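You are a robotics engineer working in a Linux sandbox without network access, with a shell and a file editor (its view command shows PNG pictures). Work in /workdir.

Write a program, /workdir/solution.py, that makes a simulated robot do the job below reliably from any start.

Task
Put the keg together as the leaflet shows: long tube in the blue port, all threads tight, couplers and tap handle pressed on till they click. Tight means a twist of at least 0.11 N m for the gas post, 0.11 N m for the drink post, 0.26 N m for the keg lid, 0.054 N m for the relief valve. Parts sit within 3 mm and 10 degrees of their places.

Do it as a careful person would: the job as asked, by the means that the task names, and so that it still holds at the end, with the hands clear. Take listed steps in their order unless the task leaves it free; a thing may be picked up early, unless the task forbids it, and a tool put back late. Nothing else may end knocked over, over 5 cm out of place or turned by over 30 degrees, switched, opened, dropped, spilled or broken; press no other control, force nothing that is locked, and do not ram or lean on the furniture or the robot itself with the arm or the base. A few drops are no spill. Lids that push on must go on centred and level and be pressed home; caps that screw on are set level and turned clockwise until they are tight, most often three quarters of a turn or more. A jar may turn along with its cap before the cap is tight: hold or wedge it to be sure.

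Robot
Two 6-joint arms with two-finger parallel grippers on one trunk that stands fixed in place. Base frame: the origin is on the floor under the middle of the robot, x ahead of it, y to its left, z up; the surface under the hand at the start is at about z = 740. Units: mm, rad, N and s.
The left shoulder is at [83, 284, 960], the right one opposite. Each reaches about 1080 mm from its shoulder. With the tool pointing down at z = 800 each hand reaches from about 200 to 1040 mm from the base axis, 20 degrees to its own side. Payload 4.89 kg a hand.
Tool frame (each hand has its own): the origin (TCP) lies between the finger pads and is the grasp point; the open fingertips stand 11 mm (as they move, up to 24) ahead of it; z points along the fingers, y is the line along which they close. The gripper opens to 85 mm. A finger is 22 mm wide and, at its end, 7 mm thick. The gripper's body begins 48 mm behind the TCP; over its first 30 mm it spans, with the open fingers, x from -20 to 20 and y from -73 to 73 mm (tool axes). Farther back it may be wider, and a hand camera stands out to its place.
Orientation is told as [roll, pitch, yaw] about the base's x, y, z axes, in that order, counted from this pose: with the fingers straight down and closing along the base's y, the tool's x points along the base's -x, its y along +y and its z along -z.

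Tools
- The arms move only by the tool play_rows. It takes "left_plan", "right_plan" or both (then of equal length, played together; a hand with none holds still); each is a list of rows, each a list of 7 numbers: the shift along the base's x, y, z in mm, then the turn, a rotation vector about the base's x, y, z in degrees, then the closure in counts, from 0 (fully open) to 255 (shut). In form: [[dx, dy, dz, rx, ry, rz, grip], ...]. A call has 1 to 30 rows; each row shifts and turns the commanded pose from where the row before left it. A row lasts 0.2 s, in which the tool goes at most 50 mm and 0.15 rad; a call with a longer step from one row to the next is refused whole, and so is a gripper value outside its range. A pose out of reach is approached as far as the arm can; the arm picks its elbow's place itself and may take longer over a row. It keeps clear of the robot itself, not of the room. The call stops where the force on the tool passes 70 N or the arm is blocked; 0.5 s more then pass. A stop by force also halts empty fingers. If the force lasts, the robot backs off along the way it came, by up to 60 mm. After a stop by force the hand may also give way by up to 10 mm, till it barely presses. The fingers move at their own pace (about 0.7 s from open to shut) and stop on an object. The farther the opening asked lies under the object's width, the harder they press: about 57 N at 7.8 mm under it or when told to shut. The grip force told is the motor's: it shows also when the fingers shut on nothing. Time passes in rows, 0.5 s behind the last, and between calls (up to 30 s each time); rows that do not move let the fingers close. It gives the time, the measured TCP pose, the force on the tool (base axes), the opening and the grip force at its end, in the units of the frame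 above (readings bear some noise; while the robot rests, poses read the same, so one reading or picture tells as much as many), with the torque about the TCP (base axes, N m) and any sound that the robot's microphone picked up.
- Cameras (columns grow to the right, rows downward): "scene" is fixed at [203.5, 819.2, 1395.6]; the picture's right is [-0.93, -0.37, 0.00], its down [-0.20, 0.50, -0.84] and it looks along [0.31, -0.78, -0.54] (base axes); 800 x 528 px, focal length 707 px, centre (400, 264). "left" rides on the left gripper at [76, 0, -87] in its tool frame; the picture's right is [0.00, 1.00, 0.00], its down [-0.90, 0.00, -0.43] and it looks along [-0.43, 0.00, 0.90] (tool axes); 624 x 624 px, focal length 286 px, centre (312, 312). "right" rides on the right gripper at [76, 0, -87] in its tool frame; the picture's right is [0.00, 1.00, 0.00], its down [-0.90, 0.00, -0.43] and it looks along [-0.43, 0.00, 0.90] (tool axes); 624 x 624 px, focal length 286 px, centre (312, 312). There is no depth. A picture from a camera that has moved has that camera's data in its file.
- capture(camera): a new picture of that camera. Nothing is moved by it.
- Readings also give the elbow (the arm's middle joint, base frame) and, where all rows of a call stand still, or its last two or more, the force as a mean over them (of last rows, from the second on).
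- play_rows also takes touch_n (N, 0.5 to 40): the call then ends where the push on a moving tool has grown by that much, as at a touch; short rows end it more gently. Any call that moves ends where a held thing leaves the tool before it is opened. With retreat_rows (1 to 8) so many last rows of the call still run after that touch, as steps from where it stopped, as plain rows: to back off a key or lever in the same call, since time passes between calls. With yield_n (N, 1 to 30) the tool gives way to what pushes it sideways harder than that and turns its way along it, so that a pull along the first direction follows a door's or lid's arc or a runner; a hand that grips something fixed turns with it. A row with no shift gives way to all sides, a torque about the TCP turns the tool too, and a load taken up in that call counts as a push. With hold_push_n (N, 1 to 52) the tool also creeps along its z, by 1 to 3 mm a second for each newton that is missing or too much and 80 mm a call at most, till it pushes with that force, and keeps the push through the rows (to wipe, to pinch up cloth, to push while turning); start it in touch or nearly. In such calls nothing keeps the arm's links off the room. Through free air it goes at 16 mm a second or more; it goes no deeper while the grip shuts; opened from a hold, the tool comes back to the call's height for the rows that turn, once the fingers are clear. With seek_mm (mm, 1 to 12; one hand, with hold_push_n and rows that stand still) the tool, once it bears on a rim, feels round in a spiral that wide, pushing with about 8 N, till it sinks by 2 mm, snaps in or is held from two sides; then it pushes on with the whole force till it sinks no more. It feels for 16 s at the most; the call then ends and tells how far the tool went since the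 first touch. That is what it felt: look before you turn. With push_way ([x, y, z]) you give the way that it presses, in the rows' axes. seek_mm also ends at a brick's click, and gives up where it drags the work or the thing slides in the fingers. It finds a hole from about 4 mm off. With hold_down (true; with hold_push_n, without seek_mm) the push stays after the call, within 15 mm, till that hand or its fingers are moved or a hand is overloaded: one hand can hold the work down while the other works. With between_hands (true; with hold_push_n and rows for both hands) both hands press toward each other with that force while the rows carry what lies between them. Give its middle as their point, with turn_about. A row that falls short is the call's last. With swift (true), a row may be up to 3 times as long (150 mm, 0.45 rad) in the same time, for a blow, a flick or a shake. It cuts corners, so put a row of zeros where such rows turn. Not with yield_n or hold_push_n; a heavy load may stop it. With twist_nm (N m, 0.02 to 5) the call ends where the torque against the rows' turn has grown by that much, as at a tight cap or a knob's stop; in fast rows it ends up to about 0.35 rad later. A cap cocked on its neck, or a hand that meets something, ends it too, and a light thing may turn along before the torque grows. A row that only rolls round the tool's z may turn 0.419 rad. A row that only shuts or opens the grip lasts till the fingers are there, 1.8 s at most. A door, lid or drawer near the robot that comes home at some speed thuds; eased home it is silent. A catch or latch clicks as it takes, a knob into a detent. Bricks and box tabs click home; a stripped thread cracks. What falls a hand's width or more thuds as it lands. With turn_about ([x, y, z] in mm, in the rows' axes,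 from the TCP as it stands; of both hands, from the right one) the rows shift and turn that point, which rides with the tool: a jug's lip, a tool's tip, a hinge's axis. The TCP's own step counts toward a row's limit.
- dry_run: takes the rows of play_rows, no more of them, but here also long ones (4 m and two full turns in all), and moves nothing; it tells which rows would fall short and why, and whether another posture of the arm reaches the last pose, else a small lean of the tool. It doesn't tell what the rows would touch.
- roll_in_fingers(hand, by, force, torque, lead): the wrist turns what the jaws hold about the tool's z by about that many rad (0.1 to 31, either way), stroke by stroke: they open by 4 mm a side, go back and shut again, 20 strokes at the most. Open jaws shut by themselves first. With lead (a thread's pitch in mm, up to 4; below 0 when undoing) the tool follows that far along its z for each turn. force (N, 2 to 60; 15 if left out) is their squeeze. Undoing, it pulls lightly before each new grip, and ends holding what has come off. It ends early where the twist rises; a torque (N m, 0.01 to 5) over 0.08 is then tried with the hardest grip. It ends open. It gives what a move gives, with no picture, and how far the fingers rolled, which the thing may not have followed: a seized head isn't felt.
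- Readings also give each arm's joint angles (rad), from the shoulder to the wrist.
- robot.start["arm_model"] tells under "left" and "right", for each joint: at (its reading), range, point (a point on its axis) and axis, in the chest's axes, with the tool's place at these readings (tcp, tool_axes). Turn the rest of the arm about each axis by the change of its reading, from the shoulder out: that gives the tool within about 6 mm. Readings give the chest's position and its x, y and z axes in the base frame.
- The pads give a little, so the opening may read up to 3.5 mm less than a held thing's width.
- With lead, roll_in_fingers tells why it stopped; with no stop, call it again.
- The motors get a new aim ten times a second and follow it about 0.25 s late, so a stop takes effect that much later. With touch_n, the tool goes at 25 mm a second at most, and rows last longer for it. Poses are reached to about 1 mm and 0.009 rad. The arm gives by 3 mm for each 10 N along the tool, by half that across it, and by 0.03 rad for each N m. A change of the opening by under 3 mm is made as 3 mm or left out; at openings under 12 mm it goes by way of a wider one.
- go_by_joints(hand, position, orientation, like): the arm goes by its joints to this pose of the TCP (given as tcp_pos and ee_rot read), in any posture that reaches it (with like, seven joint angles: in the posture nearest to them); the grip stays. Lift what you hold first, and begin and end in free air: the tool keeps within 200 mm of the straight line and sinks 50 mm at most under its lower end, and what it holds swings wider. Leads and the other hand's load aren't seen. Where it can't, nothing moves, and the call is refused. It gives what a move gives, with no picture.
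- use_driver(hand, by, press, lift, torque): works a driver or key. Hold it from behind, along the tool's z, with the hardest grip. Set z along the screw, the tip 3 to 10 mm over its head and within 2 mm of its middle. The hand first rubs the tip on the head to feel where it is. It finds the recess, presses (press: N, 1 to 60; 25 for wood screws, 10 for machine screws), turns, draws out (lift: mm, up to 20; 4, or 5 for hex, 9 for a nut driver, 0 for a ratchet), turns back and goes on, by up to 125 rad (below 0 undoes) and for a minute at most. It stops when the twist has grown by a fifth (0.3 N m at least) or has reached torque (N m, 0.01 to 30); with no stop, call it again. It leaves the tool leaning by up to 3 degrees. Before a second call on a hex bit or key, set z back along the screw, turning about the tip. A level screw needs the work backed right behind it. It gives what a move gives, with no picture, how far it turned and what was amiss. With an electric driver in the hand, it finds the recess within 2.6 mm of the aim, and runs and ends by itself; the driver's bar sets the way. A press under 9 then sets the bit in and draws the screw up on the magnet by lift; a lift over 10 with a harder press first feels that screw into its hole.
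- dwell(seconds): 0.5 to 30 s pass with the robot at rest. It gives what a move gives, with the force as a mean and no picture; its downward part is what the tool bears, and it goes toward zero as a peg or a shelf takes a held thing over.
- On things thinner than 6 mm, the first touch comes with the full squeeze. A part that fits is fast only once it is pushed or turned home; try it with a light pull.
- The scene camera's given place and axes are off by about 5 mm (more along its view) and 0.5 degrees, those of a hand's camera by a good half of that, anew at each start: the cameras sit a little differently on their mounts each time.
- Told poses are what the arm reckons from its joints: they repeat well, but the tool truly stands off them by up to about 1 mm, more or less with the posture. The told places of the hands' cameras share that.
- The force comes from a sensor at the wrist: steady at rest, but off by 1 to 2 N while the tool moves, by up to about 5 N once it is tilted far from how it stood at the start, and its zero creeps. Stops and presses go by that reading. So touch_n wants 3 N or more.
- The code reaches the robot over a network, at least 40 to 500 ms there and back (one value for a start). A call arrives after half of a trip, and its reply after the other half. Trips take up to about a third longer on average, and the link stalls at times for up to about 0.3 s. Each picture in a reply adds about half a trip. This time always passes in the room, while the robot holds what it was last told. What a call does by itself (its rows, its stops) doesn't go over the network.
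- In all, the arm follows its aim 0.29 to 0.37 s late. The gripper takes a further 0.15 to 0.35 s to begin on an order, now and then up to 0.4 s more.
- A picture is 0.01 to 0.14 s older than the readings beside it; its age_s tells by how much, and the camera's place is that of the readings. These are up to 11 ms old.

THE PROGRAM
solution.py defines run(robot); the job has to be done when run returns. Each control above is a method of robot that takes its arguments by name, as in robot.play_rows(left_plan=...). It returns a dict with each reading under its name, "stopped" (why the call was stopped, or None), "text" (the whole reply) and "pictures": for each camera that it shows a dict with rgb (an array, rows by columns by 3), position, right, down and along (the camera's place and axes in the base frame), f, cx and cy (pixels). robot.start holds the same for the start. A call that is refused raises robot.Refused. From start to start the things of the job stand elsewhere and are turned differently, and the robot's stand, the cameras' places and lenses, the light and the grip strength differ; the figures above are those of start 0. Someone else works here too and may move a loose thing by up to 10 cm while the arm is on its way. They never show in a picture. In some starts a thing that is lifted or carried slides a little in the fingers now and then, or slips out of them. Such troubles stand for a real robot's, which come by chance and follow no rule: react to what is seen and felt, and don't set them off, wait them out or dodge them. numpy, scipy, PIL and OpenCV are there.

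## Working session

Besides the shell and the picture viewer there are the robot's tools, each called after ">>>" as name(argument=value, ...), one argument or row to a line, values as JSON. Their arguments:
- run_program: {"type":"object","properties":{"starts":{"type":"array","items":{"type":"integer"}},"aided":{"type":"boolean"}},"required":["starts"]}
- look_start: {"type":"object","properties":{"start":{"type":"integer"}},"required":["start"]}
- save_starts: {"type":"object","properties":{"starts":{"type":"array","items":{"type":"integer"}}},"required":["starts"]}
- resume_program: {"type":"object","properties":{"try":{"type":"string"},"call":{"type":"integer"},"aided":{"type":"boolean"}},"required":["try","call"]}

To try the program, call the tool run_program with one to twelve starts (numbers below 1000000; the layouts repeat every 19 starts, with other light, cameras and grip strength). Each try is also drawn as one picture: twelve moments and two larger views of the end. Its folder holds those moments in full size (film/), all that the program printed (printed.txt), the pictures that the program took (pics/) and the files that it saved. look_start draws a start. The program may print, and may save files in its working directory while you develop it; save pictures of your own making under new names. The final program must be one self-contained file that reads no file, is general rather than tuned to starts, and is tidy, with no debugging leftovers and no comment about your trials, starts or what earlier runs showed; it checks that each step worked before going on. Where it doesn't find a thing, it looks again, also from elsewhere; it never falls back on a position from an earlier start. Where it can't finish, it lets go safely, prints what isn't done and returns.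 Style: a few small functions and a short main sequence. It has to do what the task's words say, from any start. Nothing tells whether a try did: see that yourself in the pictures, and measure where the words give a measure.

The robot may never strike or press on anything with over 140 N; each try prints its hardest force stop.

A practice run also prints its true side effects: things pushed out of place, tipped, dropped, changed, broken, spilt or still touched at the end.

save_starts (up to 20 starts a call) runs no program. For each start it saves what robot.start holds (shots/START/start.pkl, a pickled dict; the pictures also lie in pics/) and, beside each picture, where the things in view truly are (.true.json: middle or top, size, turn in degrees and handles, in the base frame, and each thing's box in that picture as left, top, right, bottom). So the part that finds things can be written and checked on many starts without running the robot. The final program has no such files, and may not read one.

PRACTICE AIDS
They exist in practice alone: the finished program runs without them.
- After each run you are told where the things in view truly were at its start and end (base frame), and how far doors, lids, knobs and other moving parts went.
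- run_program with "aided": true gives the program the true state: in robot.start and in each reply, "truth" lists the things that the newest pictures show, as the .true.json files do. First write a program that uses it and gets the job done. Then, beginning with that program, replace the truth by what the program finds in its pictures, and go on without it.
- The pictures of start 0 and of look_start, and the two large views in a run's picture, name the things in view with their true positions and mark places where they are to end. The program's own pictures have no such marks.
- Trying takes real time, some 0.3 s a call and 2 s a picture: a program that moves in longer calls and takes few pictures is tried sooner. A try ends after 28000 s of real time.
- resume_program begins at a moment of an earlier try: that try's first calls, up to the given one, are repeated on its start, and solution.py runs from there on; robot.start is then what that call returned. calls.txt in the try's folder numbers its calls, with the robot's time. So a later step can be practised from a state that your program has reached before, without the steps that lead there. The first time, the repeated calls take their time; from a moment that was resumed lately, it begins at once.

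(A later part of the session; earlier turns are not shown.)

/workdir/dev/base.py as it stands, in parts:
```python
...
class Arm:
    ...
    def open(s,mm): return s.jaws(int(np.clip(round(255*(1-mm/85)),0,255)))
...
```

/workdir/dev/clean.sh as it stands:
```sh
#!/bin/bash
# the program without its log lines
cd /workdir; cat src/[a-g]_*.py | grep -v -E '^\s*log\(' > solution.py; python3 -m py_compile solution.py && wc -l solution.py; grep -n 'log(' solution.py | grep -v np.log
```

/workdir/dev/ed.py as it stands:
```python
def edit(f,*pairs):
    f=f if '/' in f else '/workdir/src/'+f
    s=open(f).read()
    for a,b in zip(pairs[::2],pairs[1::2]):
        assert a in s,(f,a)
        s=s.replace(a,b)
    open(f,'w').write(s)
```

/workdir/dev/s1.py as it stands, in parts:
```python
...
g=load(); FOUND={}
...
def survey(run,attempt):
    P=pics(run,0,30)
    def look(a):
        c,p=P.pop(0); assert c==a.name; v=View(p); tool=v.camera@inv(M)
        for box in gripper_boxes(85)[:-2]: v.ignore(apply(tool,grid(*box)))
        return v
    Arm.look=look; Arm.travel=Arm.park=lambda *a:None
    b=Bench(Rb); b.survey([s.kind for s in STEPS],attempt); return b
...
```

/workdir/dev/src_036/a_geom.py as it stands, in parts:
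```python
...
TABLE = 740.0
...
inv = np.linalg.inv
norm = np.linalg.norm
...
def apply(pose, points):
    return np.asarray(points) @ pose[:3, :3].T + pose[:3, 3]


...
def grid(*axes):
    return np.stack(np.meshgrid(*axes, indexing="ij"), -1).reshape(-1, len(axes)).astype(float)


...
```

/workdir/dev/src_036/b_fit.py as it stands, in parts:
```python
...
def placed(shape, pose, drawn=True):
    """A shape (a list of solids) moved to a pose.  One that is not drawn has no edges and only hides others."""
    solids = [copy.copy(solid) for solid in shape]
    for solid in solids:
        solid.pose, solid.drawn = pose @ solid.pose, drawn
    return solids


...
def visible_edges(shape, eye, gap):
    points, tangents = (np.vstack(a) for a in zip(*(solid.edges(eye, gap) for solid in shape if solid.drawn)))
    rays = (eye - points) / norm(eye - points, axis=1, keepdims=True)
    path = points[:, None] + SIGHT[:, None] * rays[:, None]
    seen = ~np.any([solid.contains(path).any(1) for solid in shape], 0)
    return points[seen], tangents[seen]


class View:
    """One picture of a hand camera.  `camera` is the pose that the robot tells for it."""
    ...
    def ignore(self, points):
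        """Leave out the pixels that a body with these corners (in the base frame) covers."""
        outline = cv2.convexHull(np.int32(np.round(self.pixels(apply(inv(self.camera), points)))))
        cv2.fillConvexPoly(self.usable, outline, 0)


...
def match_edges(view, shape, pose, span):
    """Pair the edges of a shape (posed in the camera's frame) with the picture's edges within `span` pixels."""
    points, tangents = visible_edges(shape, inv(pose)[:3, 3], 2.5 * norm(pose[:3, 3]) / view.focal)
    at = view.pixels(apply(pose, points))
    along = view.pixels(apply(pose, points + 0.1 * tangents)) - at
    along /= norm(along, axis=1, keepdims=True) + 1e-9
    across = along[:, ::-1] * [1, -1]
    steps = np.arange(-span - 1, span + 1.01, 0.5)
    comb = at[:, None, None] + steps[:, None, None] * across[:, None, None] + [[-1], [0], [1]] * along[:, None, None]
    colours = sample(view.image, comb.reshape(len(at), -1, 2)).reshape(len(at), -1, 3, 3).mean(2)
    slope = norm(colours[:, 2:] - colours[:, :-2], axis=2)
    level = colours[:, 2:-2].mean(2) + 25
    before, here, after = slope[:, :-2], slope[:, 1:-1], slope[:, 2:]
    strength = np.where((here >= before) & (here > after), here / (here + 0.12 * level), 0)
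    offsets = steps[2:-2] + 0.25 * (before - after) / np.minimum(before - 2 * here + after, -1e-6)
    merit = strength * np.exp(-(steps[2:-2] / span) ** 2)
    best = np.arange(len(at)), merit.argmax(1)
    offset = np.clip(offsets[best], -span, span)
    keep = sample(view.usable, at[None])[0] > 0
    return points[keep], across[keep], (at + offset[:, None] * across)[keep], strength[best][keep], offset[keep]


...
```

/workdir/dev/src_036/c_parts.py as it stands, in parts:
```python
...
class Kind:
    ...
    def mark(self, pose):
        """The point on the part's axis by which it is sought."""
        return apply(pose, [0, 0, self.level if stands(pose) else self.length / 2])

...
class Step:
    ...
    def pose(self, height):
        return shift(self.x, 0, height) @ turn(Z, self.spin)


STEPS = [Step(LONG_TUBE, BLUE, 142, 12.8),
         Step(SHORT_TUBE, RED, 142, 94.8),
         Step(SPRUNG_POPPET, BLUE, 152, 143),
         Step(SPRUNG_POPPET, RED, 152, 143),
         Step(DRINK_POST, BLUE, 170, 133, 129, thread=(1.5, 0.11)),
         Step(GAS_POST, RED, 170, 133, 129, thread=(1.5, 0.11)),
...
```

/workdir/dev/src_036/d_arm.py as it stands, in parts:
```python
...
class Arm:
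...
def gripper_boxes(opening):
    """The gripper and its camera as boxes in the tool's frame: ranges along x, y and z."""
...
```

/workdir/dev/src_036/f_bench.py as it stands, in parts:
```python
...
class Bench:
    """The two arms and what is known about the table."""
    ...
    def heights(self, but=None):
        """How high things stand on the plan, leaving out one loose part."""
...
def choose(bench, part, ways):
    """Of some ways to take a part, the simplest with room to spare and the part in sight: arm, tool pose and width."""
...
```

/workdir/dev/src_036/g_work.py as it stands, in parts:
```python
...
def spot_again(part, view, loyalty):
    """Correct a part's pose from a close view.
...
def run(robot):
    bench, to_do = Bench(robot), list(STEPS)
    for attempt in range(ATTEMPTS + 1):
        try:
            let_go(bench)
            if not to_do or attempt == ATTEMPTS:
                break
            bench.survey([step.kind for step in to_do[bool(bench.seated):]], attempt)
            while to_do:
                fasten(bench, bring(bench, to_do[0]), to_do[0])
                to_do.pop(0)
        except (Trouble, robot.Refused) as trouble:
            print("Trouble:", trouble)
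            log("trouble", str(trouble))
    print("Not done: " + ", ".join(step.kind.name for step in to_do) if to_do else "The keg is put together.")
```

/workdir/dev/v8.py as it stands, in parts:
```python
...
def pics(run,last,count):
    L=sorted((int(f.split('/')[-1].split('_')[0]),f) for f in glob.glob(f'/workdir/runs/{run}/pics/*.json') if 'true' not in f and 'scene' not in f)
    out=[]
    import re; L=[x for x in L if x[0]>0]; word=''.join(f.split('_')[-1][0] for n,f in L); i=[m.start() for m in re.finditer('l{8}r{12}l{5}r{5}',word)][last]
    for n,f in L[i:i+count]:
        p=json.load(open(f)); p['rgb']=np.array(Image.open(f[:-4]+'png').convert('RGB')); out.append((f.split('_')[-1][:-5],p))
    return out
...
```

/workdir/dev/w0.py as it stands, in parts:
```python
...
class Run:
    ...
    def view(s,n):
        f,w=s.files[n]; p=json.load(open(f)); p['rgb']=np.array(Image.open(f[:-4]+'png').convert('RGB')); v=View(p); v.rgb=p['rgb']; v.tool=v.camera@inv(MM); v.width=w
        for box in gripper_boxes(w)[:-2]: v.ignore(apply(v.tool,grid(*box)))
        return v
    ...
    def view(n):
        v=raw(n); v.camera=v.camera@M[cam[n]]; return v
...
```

View /workdir/runs/038_start114/film.png

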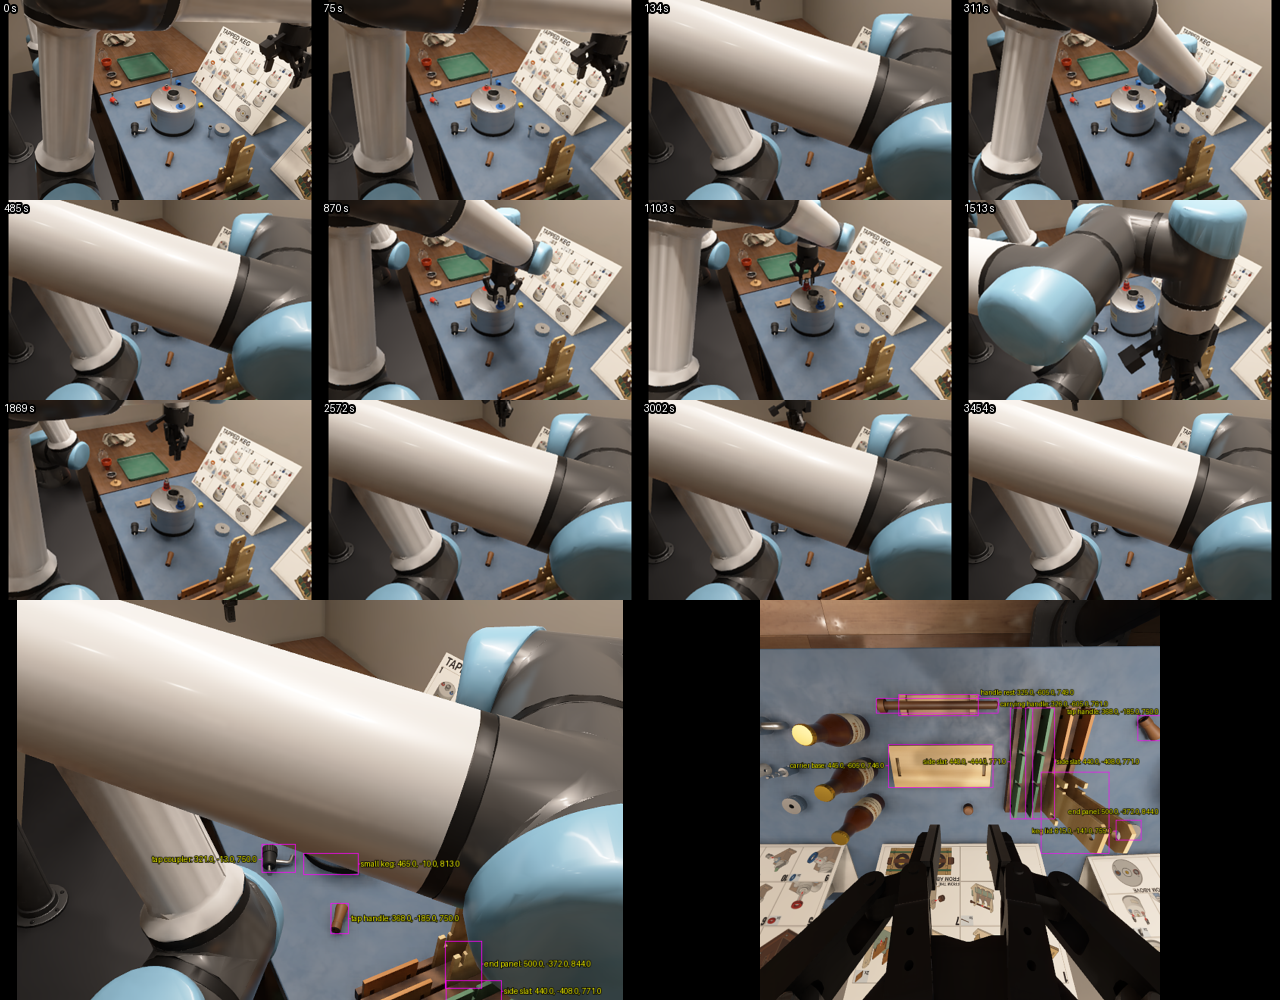

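View /workdir/runs/038_start112/film.png

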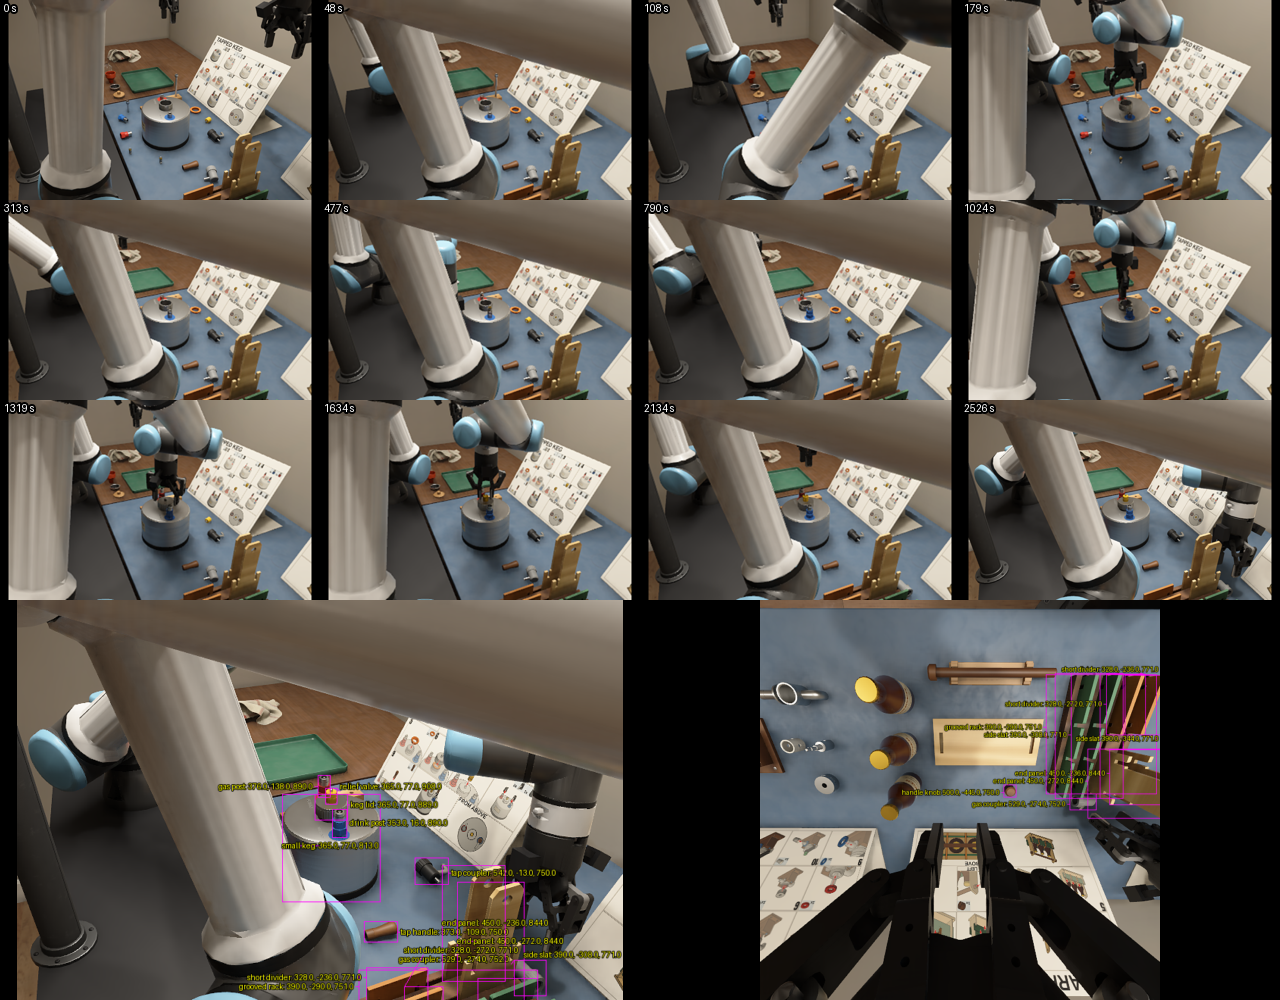

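```bash
cd /workdir; cat > dev/s8.py <<'EOF'
# montage of a survey's far views: s8.py run k
from v8 import *
from PIL import ImageDraw
P=pics(sys.argv[1],int(sys.argv[2]),30); sel=list(map(int,sys.argv[3:])) or list(range(8))+[8,9,10,11]
Mo=Image.new('RGB',(4*440,((len(sel)+3)//4)*340))
for k,i in enumerate(sel):
    c,p=P[i]; im=Image.fromarray(p['rgb'][:480]).resize((440,340)); ImageDraw.Draw(im).text((3,3),'%d %s %s'%(i,c,np.round(p['position'])),fill=(255,0,255)); Mo.paste(im,(k%4*440,k//4*340))
Mo.save('/tmp/m.jpg',quality=88)
EOF
dev/py s8.py 038_start114 2
```

```text
(no output)
```

View /tmp/m.jpg

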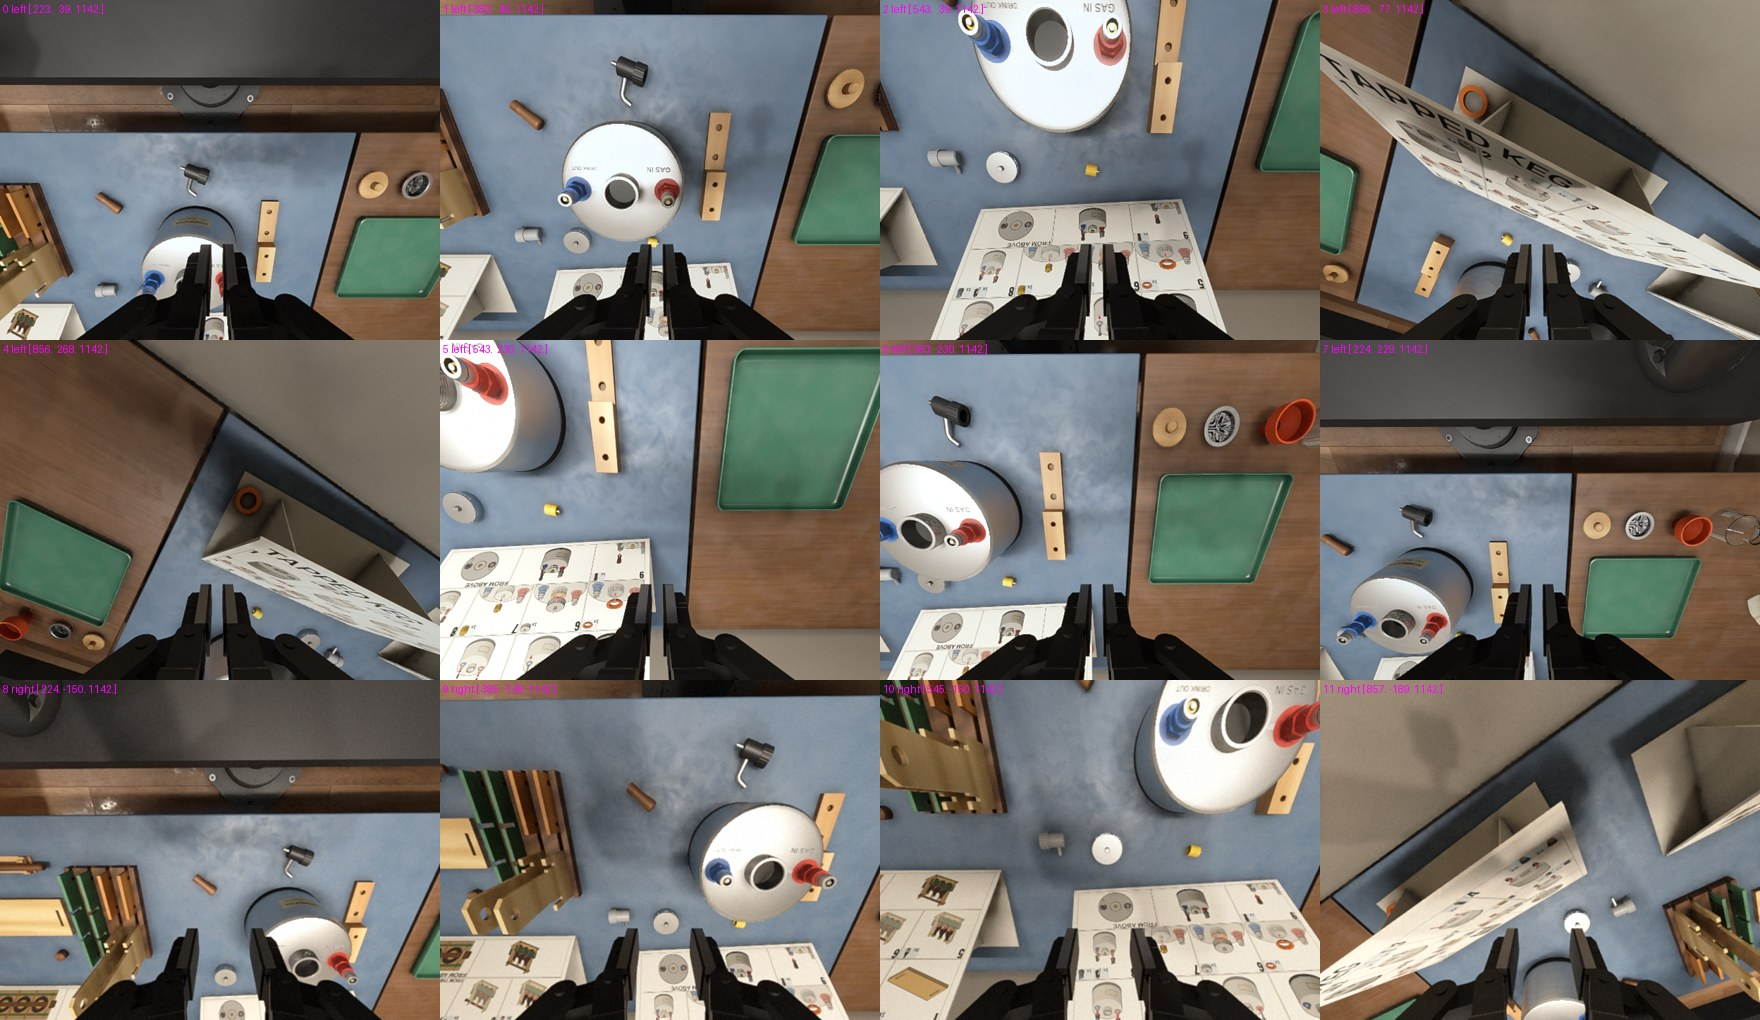

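```bash
cd /workdir; cat > /tmp/e.py <<'EOF'
from ed import edit
edit('b_fit.py','''    points, tangents = visible_edges(shape, inv(pose)[:3, 3], 2.5 * norm(pose[:3, 3]) / view.focal)
''','''    points, tangents = visible_edges(shape, inv(pose)[:3, 3], 2.5 * norm(pose[:3, 3]) / view.focal)
    if not len(points):
        return points, np.zeros((0, 2)), np.zeros((0, 2)), np.zeros(0)
''','''strength[best][keep], offset[keep]''','''strength[best][keep]''')
edit('g_work.py','''except (Trouble, robot.Refused) as trouble''','''except (Trouble, robot.Refused, ValueError) as trouble''')
EOF
dev/py /tmp/e.py; grep -n "match_edges\|m\[4\]" src/*.py; cat > dev/s9.py <<'EOF'
# survey k of a run, then the close looks that follow it: s9.py run k first n
from s1 import *
from util import overlay as ov
run,k,first,n=sys.argv[1],int(sys.argv[2]),int(sys.argv[3]),int(sys.argv[4]); P=pics(run,k,30+n)
def lg(*a):
    if a[0]=='found': print(a[1].name,[(round(float(m),3),a[1].mark(p).round().tolist(),round(np.degrees(np.arccos(np.clip(p[2,2],-1,1))))) for m,p in a[2][:4]])
    elif a[0]=='choice': print(a)
    elif a[0]=='pre': print('pre',a[1].mark(a[2]),a[2][:3,2],round(a[3],2)); Image.fromarray(ov(g,a[4],a[1].shape,inv(a[4].camera)@a[2],half=100,s=3)).save('/tmp/pre.jpg')
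g['log']=lg
def look(a):
    c,p=P.pop(0); v=View(p); v.rgb=p['rgb']; tool=v.camera@inv(M); v.camera=v.camera@b.arms[c=='right'].mount
    for box in gripper_boxes(45)[:-2]: v.ignore(apply(tool,grid(*box)))
    return v
Arm.look=look; Arm.travel=Arm.park=lambda *a:None; Arm.can_travel=lambda *a:True
b=Bench(Rb)
for s in STEPS[:first]: b.built+=placed(s.kind.shape,s.pose(s.home))
b.survey([s.kind for s in STEPS[first:]],int(k!=0))
pickle.dump((b.keg,b.mat,b.ground,[(p.kind.name,p.pose) for p in b.loose],first),open(f'/tmp/bench_{run}_{k}.pkl','wb'))
H=b.heights(); Image.fromarray(np.uint8(np.clip(H-TABLE,0,255))).save(f'/tmp/h{k}.png')
for p in b.loose:
    if p.kind is STEPS[first].kind:
        print(k,p.kind.name,p.kind.mark(p.pose).round(),p.pose[:3,2].round(2),[choose(b,p,w) is not None for w in (grasps,pinches)])
        while P:
            try: spot_again(p,look(None),.01)
            except Trouble as t: print(t)
EOF
(dev/py s9.py 038_start112 3 9 2 > /tmp/a.txt 2>&1 & dev/py s9.py 038_start112 1 9 0 > /tmp/b.txt 2>&1; wait); cat /tmp/a.txt /tmp/b.txt; python3 dev/mont.py /tmp/m.jpg 2 0.8 0 /tmp/pre.jpg /tmp/h3.png $(ls runs/038_start112/pics/*right.png | sort -t/ -k4 -n | tail -1) /tmp/h1.png
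```

```text
src/b_fit.py:113:def match_edges(view, shape, pose, span):
src/b_fit.py:145:        matches = [match_edges(view, shape, place(x, view), span) for view in views]
tap coupler [(0.046, [524.0, -15.0, 754.0], 94), (0.026, [524.0, -15.0, 754.0], 94), (0.009, [522.0, 2.0, 776.0], 0), (0.008, [524.0, -2.0, 754.0], 94)]
gas coupler [(0.013, [522.0, -273.0, 755.0], 94), (0.012, [522.0, -273.0, 755.0], 94), (0.011, [522.0, -273.0, 755.0], 94)]
tap handle [(0.101, [373.0, -109.0, 750.0], 87), (0.097, [373.0, -109.0, 750.0], 87)]
('choice', 'gas coupler', 'pinches', 'left', np.float64(88.77401566014271), np.float64(46.48311282224648), array([-7.88, 10.  ]))
3 gas coupler [ 522. -273.  755.] [ 0.04  1.   -0.07] [False, True]
pre [ 520.15 -273.18  754.89] [ 0.04  1.   -0.07] 0.37
pre [ 520.28 -272.72  755.02] [ 0.05  1.   -0.07] 0.48
tap coupler [(0.052, [523.0, -15.0, 754.0], 94), (0.03, [523.0, -15.0, 754.0], 94), (0.013, [524.0, -15.0, 754.0], 94), (0.009, [521.0, 4.0, 776.0], 0)]
gas coupler [(0.013, [523.0, -274.0, 755.0], 94)]
tap handle [(0.127, [373.0, -109.0, 750.0], 87), (0.12, [373.0, -109.0, 750.0], 87), (0.007, [478.0, -230.0, 750.0], 87)]
1 gas coupler [ 523. -274.  755.] [ 0.07  1.   -0.07] [False, False]
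```

View /tmp/m.jpg

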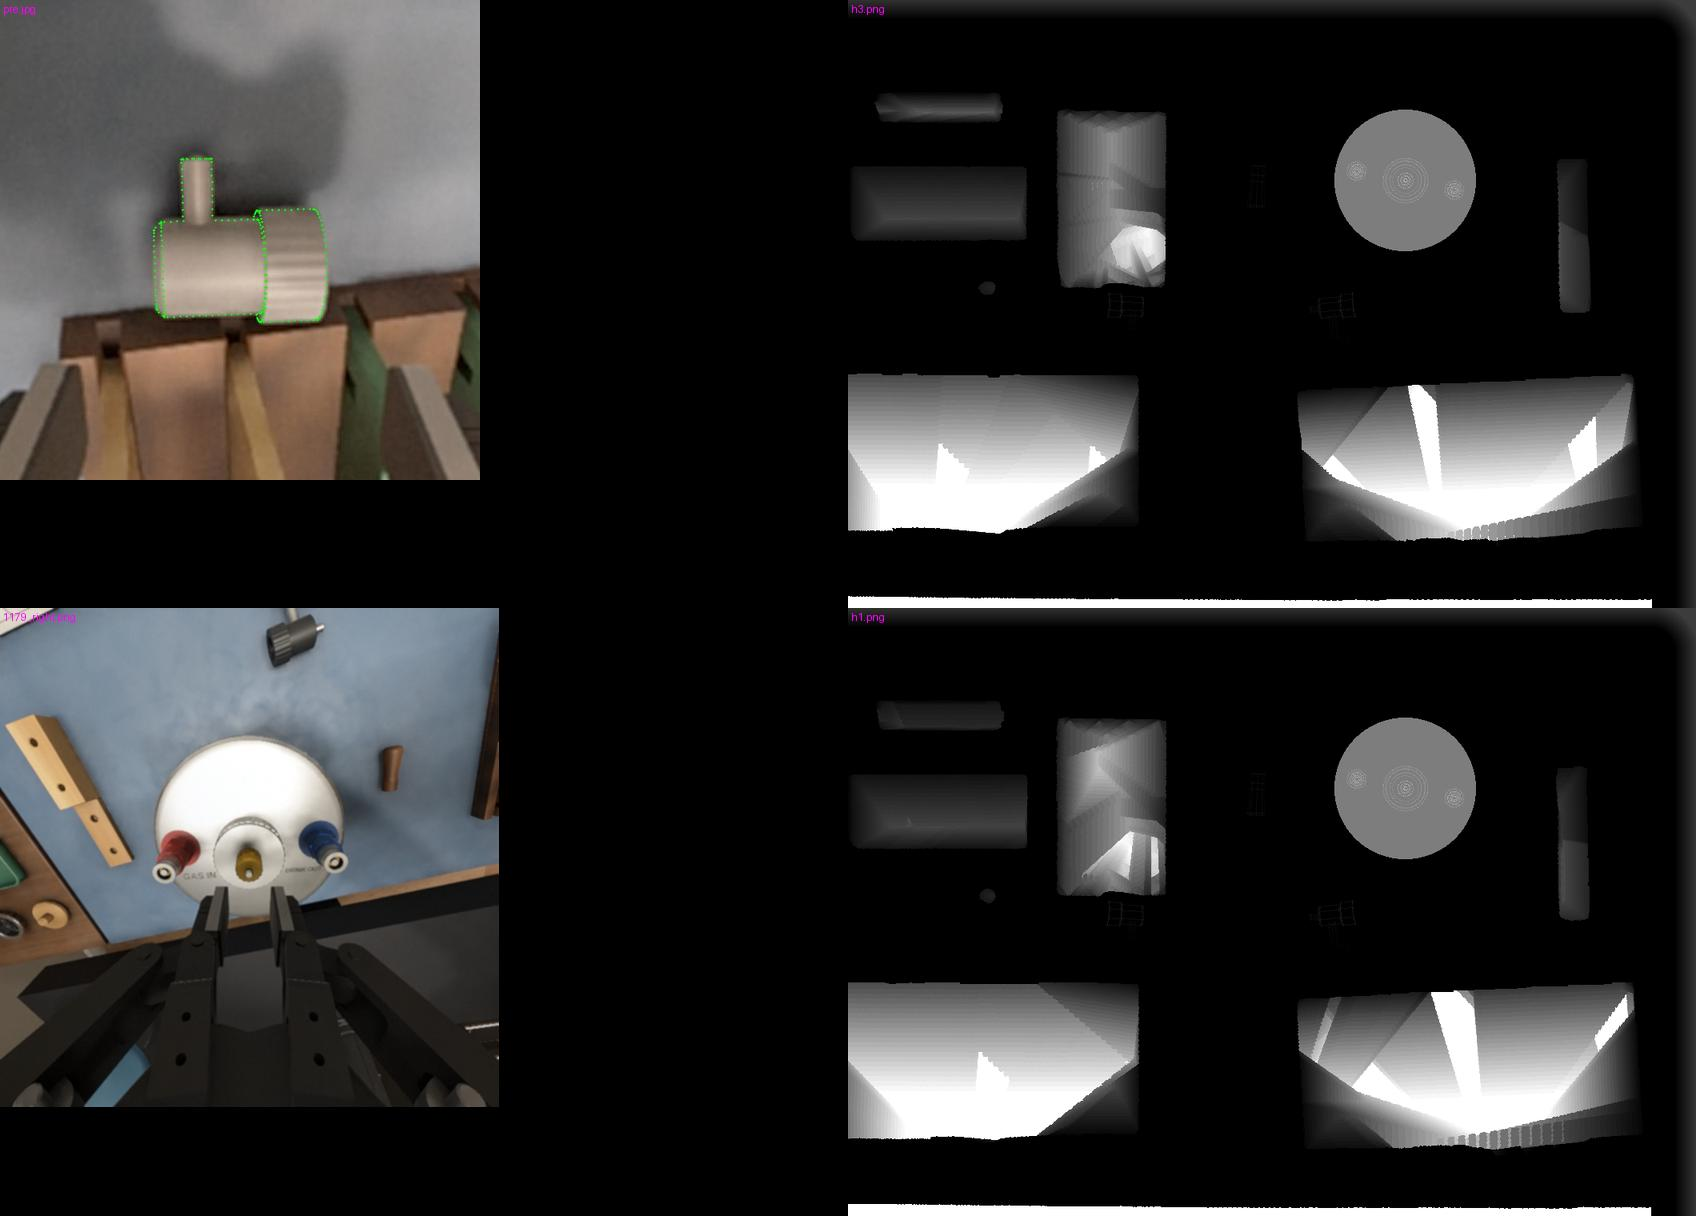

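```bash
cd /workdir; awk 'length>120{print FILENAME": "FNR}' src/*.py; dev/clean.sh; cp -r src dev/src_039; cp solution.py dev/clean_039.py; diff dev/clean_036.py solution.py
```

```text
1371 solution.py
192a193,194
>     if not len(points):
>         return points, np.zeros((0, 2)), np.zeros((0, 2)), np.zeros(0)
209c211
<     return points[keep], across[keep], (at + offset[:, None] * across)[keep], strength[best][keep], offset[keep]
---
>     return points[keep], across[keep], (at + offset[:, None] * across)[keep], strength[best][keep]
1367c1369
<         except (Trouble, robot.Refused) as trouble:
---
>         except (Trouble, robot.Refused, ValueError) as trouble:
```

>>> run_program(
  starts=[116,117,118,119,120],
  aided=false,
)

```text
start 116: the program ran to its end; ended at 2338 s after 1048 calls; force stops 0; side effects: none; picture: runs/039_start116/film.png
truly, at the start (base frame, mm): small keg middle [506.0, -83.0, 813.0], turned -88.0 degrees; short gas tube middle [628.0, -113.0, 769.0], turned 50.0 degrees; sprung poppet middle [605.0, 53.0, 753.0], turned 152.0 degrees; long dip tube middle [515.0, 63.0, 813.0], turned -94.0 degrees; sprung poppet middle [315.0, 88.0, 753.0], turned -4.0 degrees; neck gasket middle [374.0, -48.0, 745.0], turned 95.0 degrees; gas post middle [341.0, 180.0, 751.0], turned 162.0 degrees; gas coupler middle [570.0, -261.0, 753.0], turned -41.0 degrees; drink post middle [520.0, 141.0, 751.0], turned 122.0 degrees; tap coupler middle [303.0, -55.0, 750.0], turned -101.0 degrees; keg lid middle [451.0, -258.0, 755.0], turned 65.0 degrees; relief valve middle [481.0, -335.0, 750.0], turned -148.0 degrees; tap handle middle [335.0, -196.0, 750.0], turned 175.0 degrees; end panel middle [550.0, -386.0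, 844.0], turned -90.0 degrees; end panel middle [550.0, -422.0, 844.0], turned -90.0 degrees; side slat middle [490.0, -458.0, 771.0], turned 0.0 degrees
truly, at the end (base frame, mm): small keg middle [506.0, -83.0, 813.0], turned -88.0 degrees; gas post middle [504.0, -21.0, 890.0], turned 92.0 degrees; gas coupler middle [511.0, -21.0, 918.0], turned -88.0 degrees; drink post middle [507.0, -145.0, 890.0], turned 96.0 degrees; tap coupler middle [490.0, -146.0, 924.0], turned -89.0 degrees; keg lid middle [506.0, -83.0, 889.0], turned 61.0 degrees; relief valve middle [506.0, -83.0, 908.0], turned 109.0 degrees; tap handle middle [507.0, -145.0, 967.0], turned -67.0 degrees; end panel middle [550.0, -422.0, 844.0], turned -90.0 degrees; side slat middle [490.0, -494.0, 771.0], turned 0.0 degrees; side slat middle [490.0, -458.0, 771.0], turned 0.0 degrees; end panel middle [550.0, -386.0, 844.0], turned -90.0 degrees; carrying handle middle [376.0, -655.0, 761.0], turned 0.0 degrees; short divider middle [428.0, -422.0, 771.0], turned -90.0 degrees; handle rest middle [375.0, -655.0, 749.0], turned -90.0 degrees; carrier base middle [495.0, -655.0, 746.0], turned -90.0 degrees
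The keg is put together.

start 117: the program ran to its end; ended at 2128 s after 1008 calls; force stops 0; side effects: none; picture: runs/039_start117/film.png
truly, at the start (base frame, mm): small keg middle [504.0, -28.0, 813.0], turned -86.0 degrees; short gas tube middle [501.0, 222.0, 769.0], turned 2.0 degrees; sprung poppet middle [298.0, -97.0, 753.0], turned 166.0 degrees; long dip tube middle [566.0, 113.0, 813.0], turned -100.0 degrees; sprung poppet middle [387.0, 29.0, 753.0], turned -55.0 degrees; neck gasket middle [643.0, 18.0, 745.0], turned -177.0 degrees; gas post middle [361.0, 200.0, 751.0], turned -117.0 degrees; gas coupler middle [549.0, -250.0, 753.0], turned -116.0 degrees; drink post middle [676.0, 145.0, 751.0], turned -104.0 degrees; tap coupler middle [683.0, -69.0, 750.0], turned 56.0 degrees; keg lid middle [415.0, -197.0, 755.0], turned -151.0 degrees; relief valve middle [370.0, -13.0, 750.0], turned 48.0 degrees; tap handle middle [685.0, -274.0, 750.0], turned 108.0 degrees; end panel middle [550.0, -386.0, 844.0], turned -90.0 degrees; end panel middle [550.0, -422.0, 844.0], turned -90.0 degrees; tube rack middle [494.0, 125.0, 757.0], turned -100.0 degrees
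truly, at the end (base frame, mm): small keg middle [504.0, -28.0, 813.0], turned -86.0 degrees; gas post middle [499.0, 33.0, 890.0], turned 97.0 degrees; gas coupler middle [506.0, 34.0, 918.0], turned -86.0 degrees; drink post middle [508.0, -90.0, 890.0], turned 99.0 degrees; tap coupler middle [490.0, -91.0, 924.0], turned -86.0 degrees; keg lid middle [504.0, -28.0, 889.0], turned -155.0 degrees; relief valve middle [504.0, -28.0, 908.0], turned -89.0 degrees; tap handle middle [508.0, -90.0, 967.0], turned -86.0 degrees; small flask middle [380.0, 545.0, 781.0], turned -90.0 degrees; end panel middle [550.0, -422.0, 844.0], turned -90.0 degrees; side slat middle [490.0, -494.0, 771.0], turned 0.0 degrees; flask funnel middle [380.0, 460.0, 768.0], turned -90.0 degrees; side slat middle [490.0, -458.0, 771.0], turned 0.0 degrees; end panel middle [550.0, -386.0, 844.0], turned -90.0 degrees; short divider middle [428.0, -422.0, 771.0], turned -90.0 degrees; carrying handle middle [376.0, -655.0, 761.0], turned 0.0 degrees
The keg is put together.

start 118: the program ran to its end; ended at 2191 s after 1044 calls; force stops 0; side effects: none; picture: runs/039_start118/film.png
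truly, at the start (base frame, mm): small keg middle [493.0, 67.0, 813.0], turned 85.0 degrees; short gas tube middle [636.0, 60.0, 769.0], turned -139.0 degrees; sprung poppet middle [525.0, 283.0, 753.0], turned -78.0 degrees; long dip tube middle [533.0, 200.0, 813.0], turned -94.0 degrees; sprung poppet middle [763.0, 117.0, 753.0], turned -72.0 degrees; neck gasket middle [414.0, -88.0, 745.0], turned 175.0 degrees; gas post middle [709.0, 138.0, 751.0], turned -158.0 degrees; gas coupler middle [540.0, -234.0, 753.0], turned -139.0 degrees; drink post middle [650.0, 295.0, 751.0], turned 149.0 degrees; tap coupler middle [425.0, -176.0, 750.0], turned -169.0 degrees; keg lid middle [621.0, -112.0, 755.0], turned 33.0 degrees; relief valve middle [611.0, -192.0, 750.0], turned 96.0 degrees; tap handle middle [521.0, -125.0, 750.0], turned -27.0 degrees; end panel middle [600.0, -286.0, 844.0], turned -90.0 degrees; end panel middle [600.0, -322.0, 844.0], turned -90.0 degrees; enamel tray middle [610.0, 505.0, 750.0], turned -90.0 degrees
truly, at the end (base frame, mm): small keg middle [493.0, 67.0, 813.0], turned 85.0 degrees; gas coupler middle [480.0, 6.0, 918.0], turned 84.0 degrees; drink post middle [499.0, 129.0, 890.0], turned 100.0 degrees; tap coupler middle [517.0, 127.0, 924.0], turned 85.0 degrees; keg lid middle [493.0, 67.0, 889.0], turned 28.0 degrees; relief valve middle [493.0, 67.0, 908.0], turned -89.0 degrees; tap handle middle [499.0, 129.0, 967.0], turned -99.0 degrees; flask funnel middle [430.0, 560.0, 768.0], turned -90.0 degrees; carrying handle middle [426.0, -555.0, 761.0], turned 0.0 degrees; small flask middle [430.0, 645.0, 781.0], turned -90.0 degrees; handle rest middle [425.0, -555.0, 749.0], turned -90.0 degrees; small sieve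 middle [430.0, 477.0, 748.0], turned -90.0 degrees; carrier base middle [545.0, -555.0, 746.0], turned -90.0 degrees; wooden lid middle [430.0, 395.0, 754.0], turned -90.0 degrees; side slat middle [540.0, -394.0, 771.0], turned 0.0 degrees; enamel tray middle [610.0, 505.0, 750.0], turned -90.0 degrees
The keg is put together.

start 119: the program ran to its end; ended at 2454 s after 1118 calls; force stops 0; side effects: none; picture: runs/039_start119/film.png
truly, at the start (base frame, mm): small keg middle [528.0, -95.0, 813.0], turned -94.0 degrees; short gas tube middle [319.0, 23.0, 769.0], turned 72.0 degrees; sprung poppet middle [623.0, 94.0, 753.0], turned -39.0 degrees; long dip tube middle [544.0, 82.0, 813.0], turned -102.0 degrees; sprung poppet middle [596.0, 132.0, 753.0], turned 167.0 degrees; neck gasket middle [420.0, -244.0, 745.0], turned -8.0 degrees; gas post middle [533.0, 188.0, 751.0], turned 113.0 degrees; gas coupler middle [334.0, -127.0, 753.0], turned -131.0 degrees; drink post middle [334.0, 69.0, 751.0], turned 152.0 degrees; tap coupler middle [651.0, -261.0, 750.0], turned 147.0 degrees; keg lid middle [458.0, -334.0, 755.0], turned -23.0 degrees; relief valve middle [610.0, -358.0, 750.0], turned -89.0 degrees; tap handle middle [351.0, -303.0, 750.0], turned -9.0 degrees; end panel middle [550.0, -436.0, 844.0], turned -90.0 degrees; end panel middle [550.0, -472.0, 844.0], turned -90.0 degrees; tube rack middle [473.0, 96.0, 757.0], turned -102.0 degrees
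truly, at the end (base frame, mm): small keg middle [528.0, -95.0, 813.0], turned -94.0 degrees; gas post middle [532.0, -33.0, 890.0], turned 101.0 degrees; gas coupler middle [539.0, -34.0, 918.0], turned -94.0 degrees; drink post middle [524.0, -157.0, 890.0], turned 99.0 degrees; tap coupler middle [506.0, -156.0, 924.0], turned -93.0 degrees; keg lid middle [528.0, -95.0, 889.0], turned -28.0 degrees; relief valve middle [528.0, -95.0, 908.0], turned -87.0 degrees; tap handle middle [524.0, -157.0, 967.0], turned -91.0 degrees; end panel middle [550.0, -472.0, 844.0], turned -90.0 degrees; end panel middle [550.0, -436.0, 844.0], turned -90.0 degrees; side slat middle [490.0, -544.0, 771.0], turned 0.0 degrees; small flask middle [380.0, 495.0, 781.0], turned -90.0 degrees; short divider middle [428.0, -472.0, 771.0], turned -90.0 degrees; side slat middle [490.0, -508.0, 771.0], turned 0.0 degrees; short divider middle [428.0, -436.0, 771.0], turned -90.0 degrees; grooved rack middle [490.0, -490.0, 751.0], turned -90.0 degrees
Trouble: the keg is not where it was seen
The keg is put together.

start 120: the program ran to its end; ended at 1971 s after 1013 calls; force stops 0; side effects: none; picture: runs/039_start120/film.png
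truly, at the start (base frame, mm): small keg middle [536.0, -117.0, 813.0], turned -83.0 degrees; short gas tube middle [376.0, -19.0, 769.0], turned -131.0 degrees; sprung poppet middle [560.0, 100.0, 753.0], turned -5.0 degrees; long dip tube middle [618.0, 34.0, 813.0], turned -97.0 degrees; sprung poppet middle [409.0, -154.0, 753.0], turned 9.0 degrees; neck gasket middle [631.0, -263.0, 745.0], turned 100.0 degrees; gas post middle [519.0, 152.0, 751.0], turned 162.0 degrees; gas coupler middle [363.0, -292.0, 753.0], turned -126.0 degrees; drink post middle [399.0, 110.0, 751.0], turned 120.0 degrees; tap coupler middle [585.0, -357.0, 750.0], turned -22.0 degrees; keg lid middle [467.0, -263.0, 755.0], turned -84.0 degrees; relief valve middle [678.0, 60.0, 750.0], turned -173.0 degrees; tap handle middle [729.0, -54.0, 750.0], turned 167.0 degrees; end panel middle [600.0, -436.0, 844.0], turned -90.0 degrees; end panel middle [600.0, -472.0, 844.0], turned -90.0 degrees; tube rack middle [546.0, 42.0, 757.0], turned -97.0 degrees
truly, at the end (base frame, mm): small keg middle [536.0, -118.0, 813.0], turned -83.0 degrees; gas post middle [529.0, -56.0, 890.0], turned 95.0 degrees; gas coupler middle [536.0, -56.0, 918.0], turned -83.0 degrees; drink post middle [544.0, -180.0, 890.0], turned 97.0 degrees; tap coupler middle [526.0, -181.0, 924.0], turned -85.0 degrees; keg lid middle [536.0, -118.0, 889.0], turned -119.0 degrees; relief valve middle [536.0, -118.0, 908.0], turned 92.0 degrees; tap handle middle [544.0, -180.0, 967.0], turned -117.0 degrees; small flask middle [430.0, 495.0, 781.0], turned -90.0 degrees; end panel middle [600.0, -472.0, 844.0], turned -90.0 degrees; short divider middle [478.0, -472.0, 771.0], turned -90.0 degrees; side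 slat middle [540.0, -544.0, 771.0], turned 0.0 degrees; side slat middle [540.0, -508.0, 771.0], turned 0.0 degrees; end panel middle [600.0, -436.0, 844.0], turned -90.0 degrees; short divider middle [478.0, -436.0, 771.0], turned -90.0 degrees; flask funnel middle [430.0, 410.0, 768.0], turned -90.0 degrees
The keg is put together.
```

```bash
cd /workdir; cmp solution.py dev/clean_039.py && echo same
```

```text
same
```

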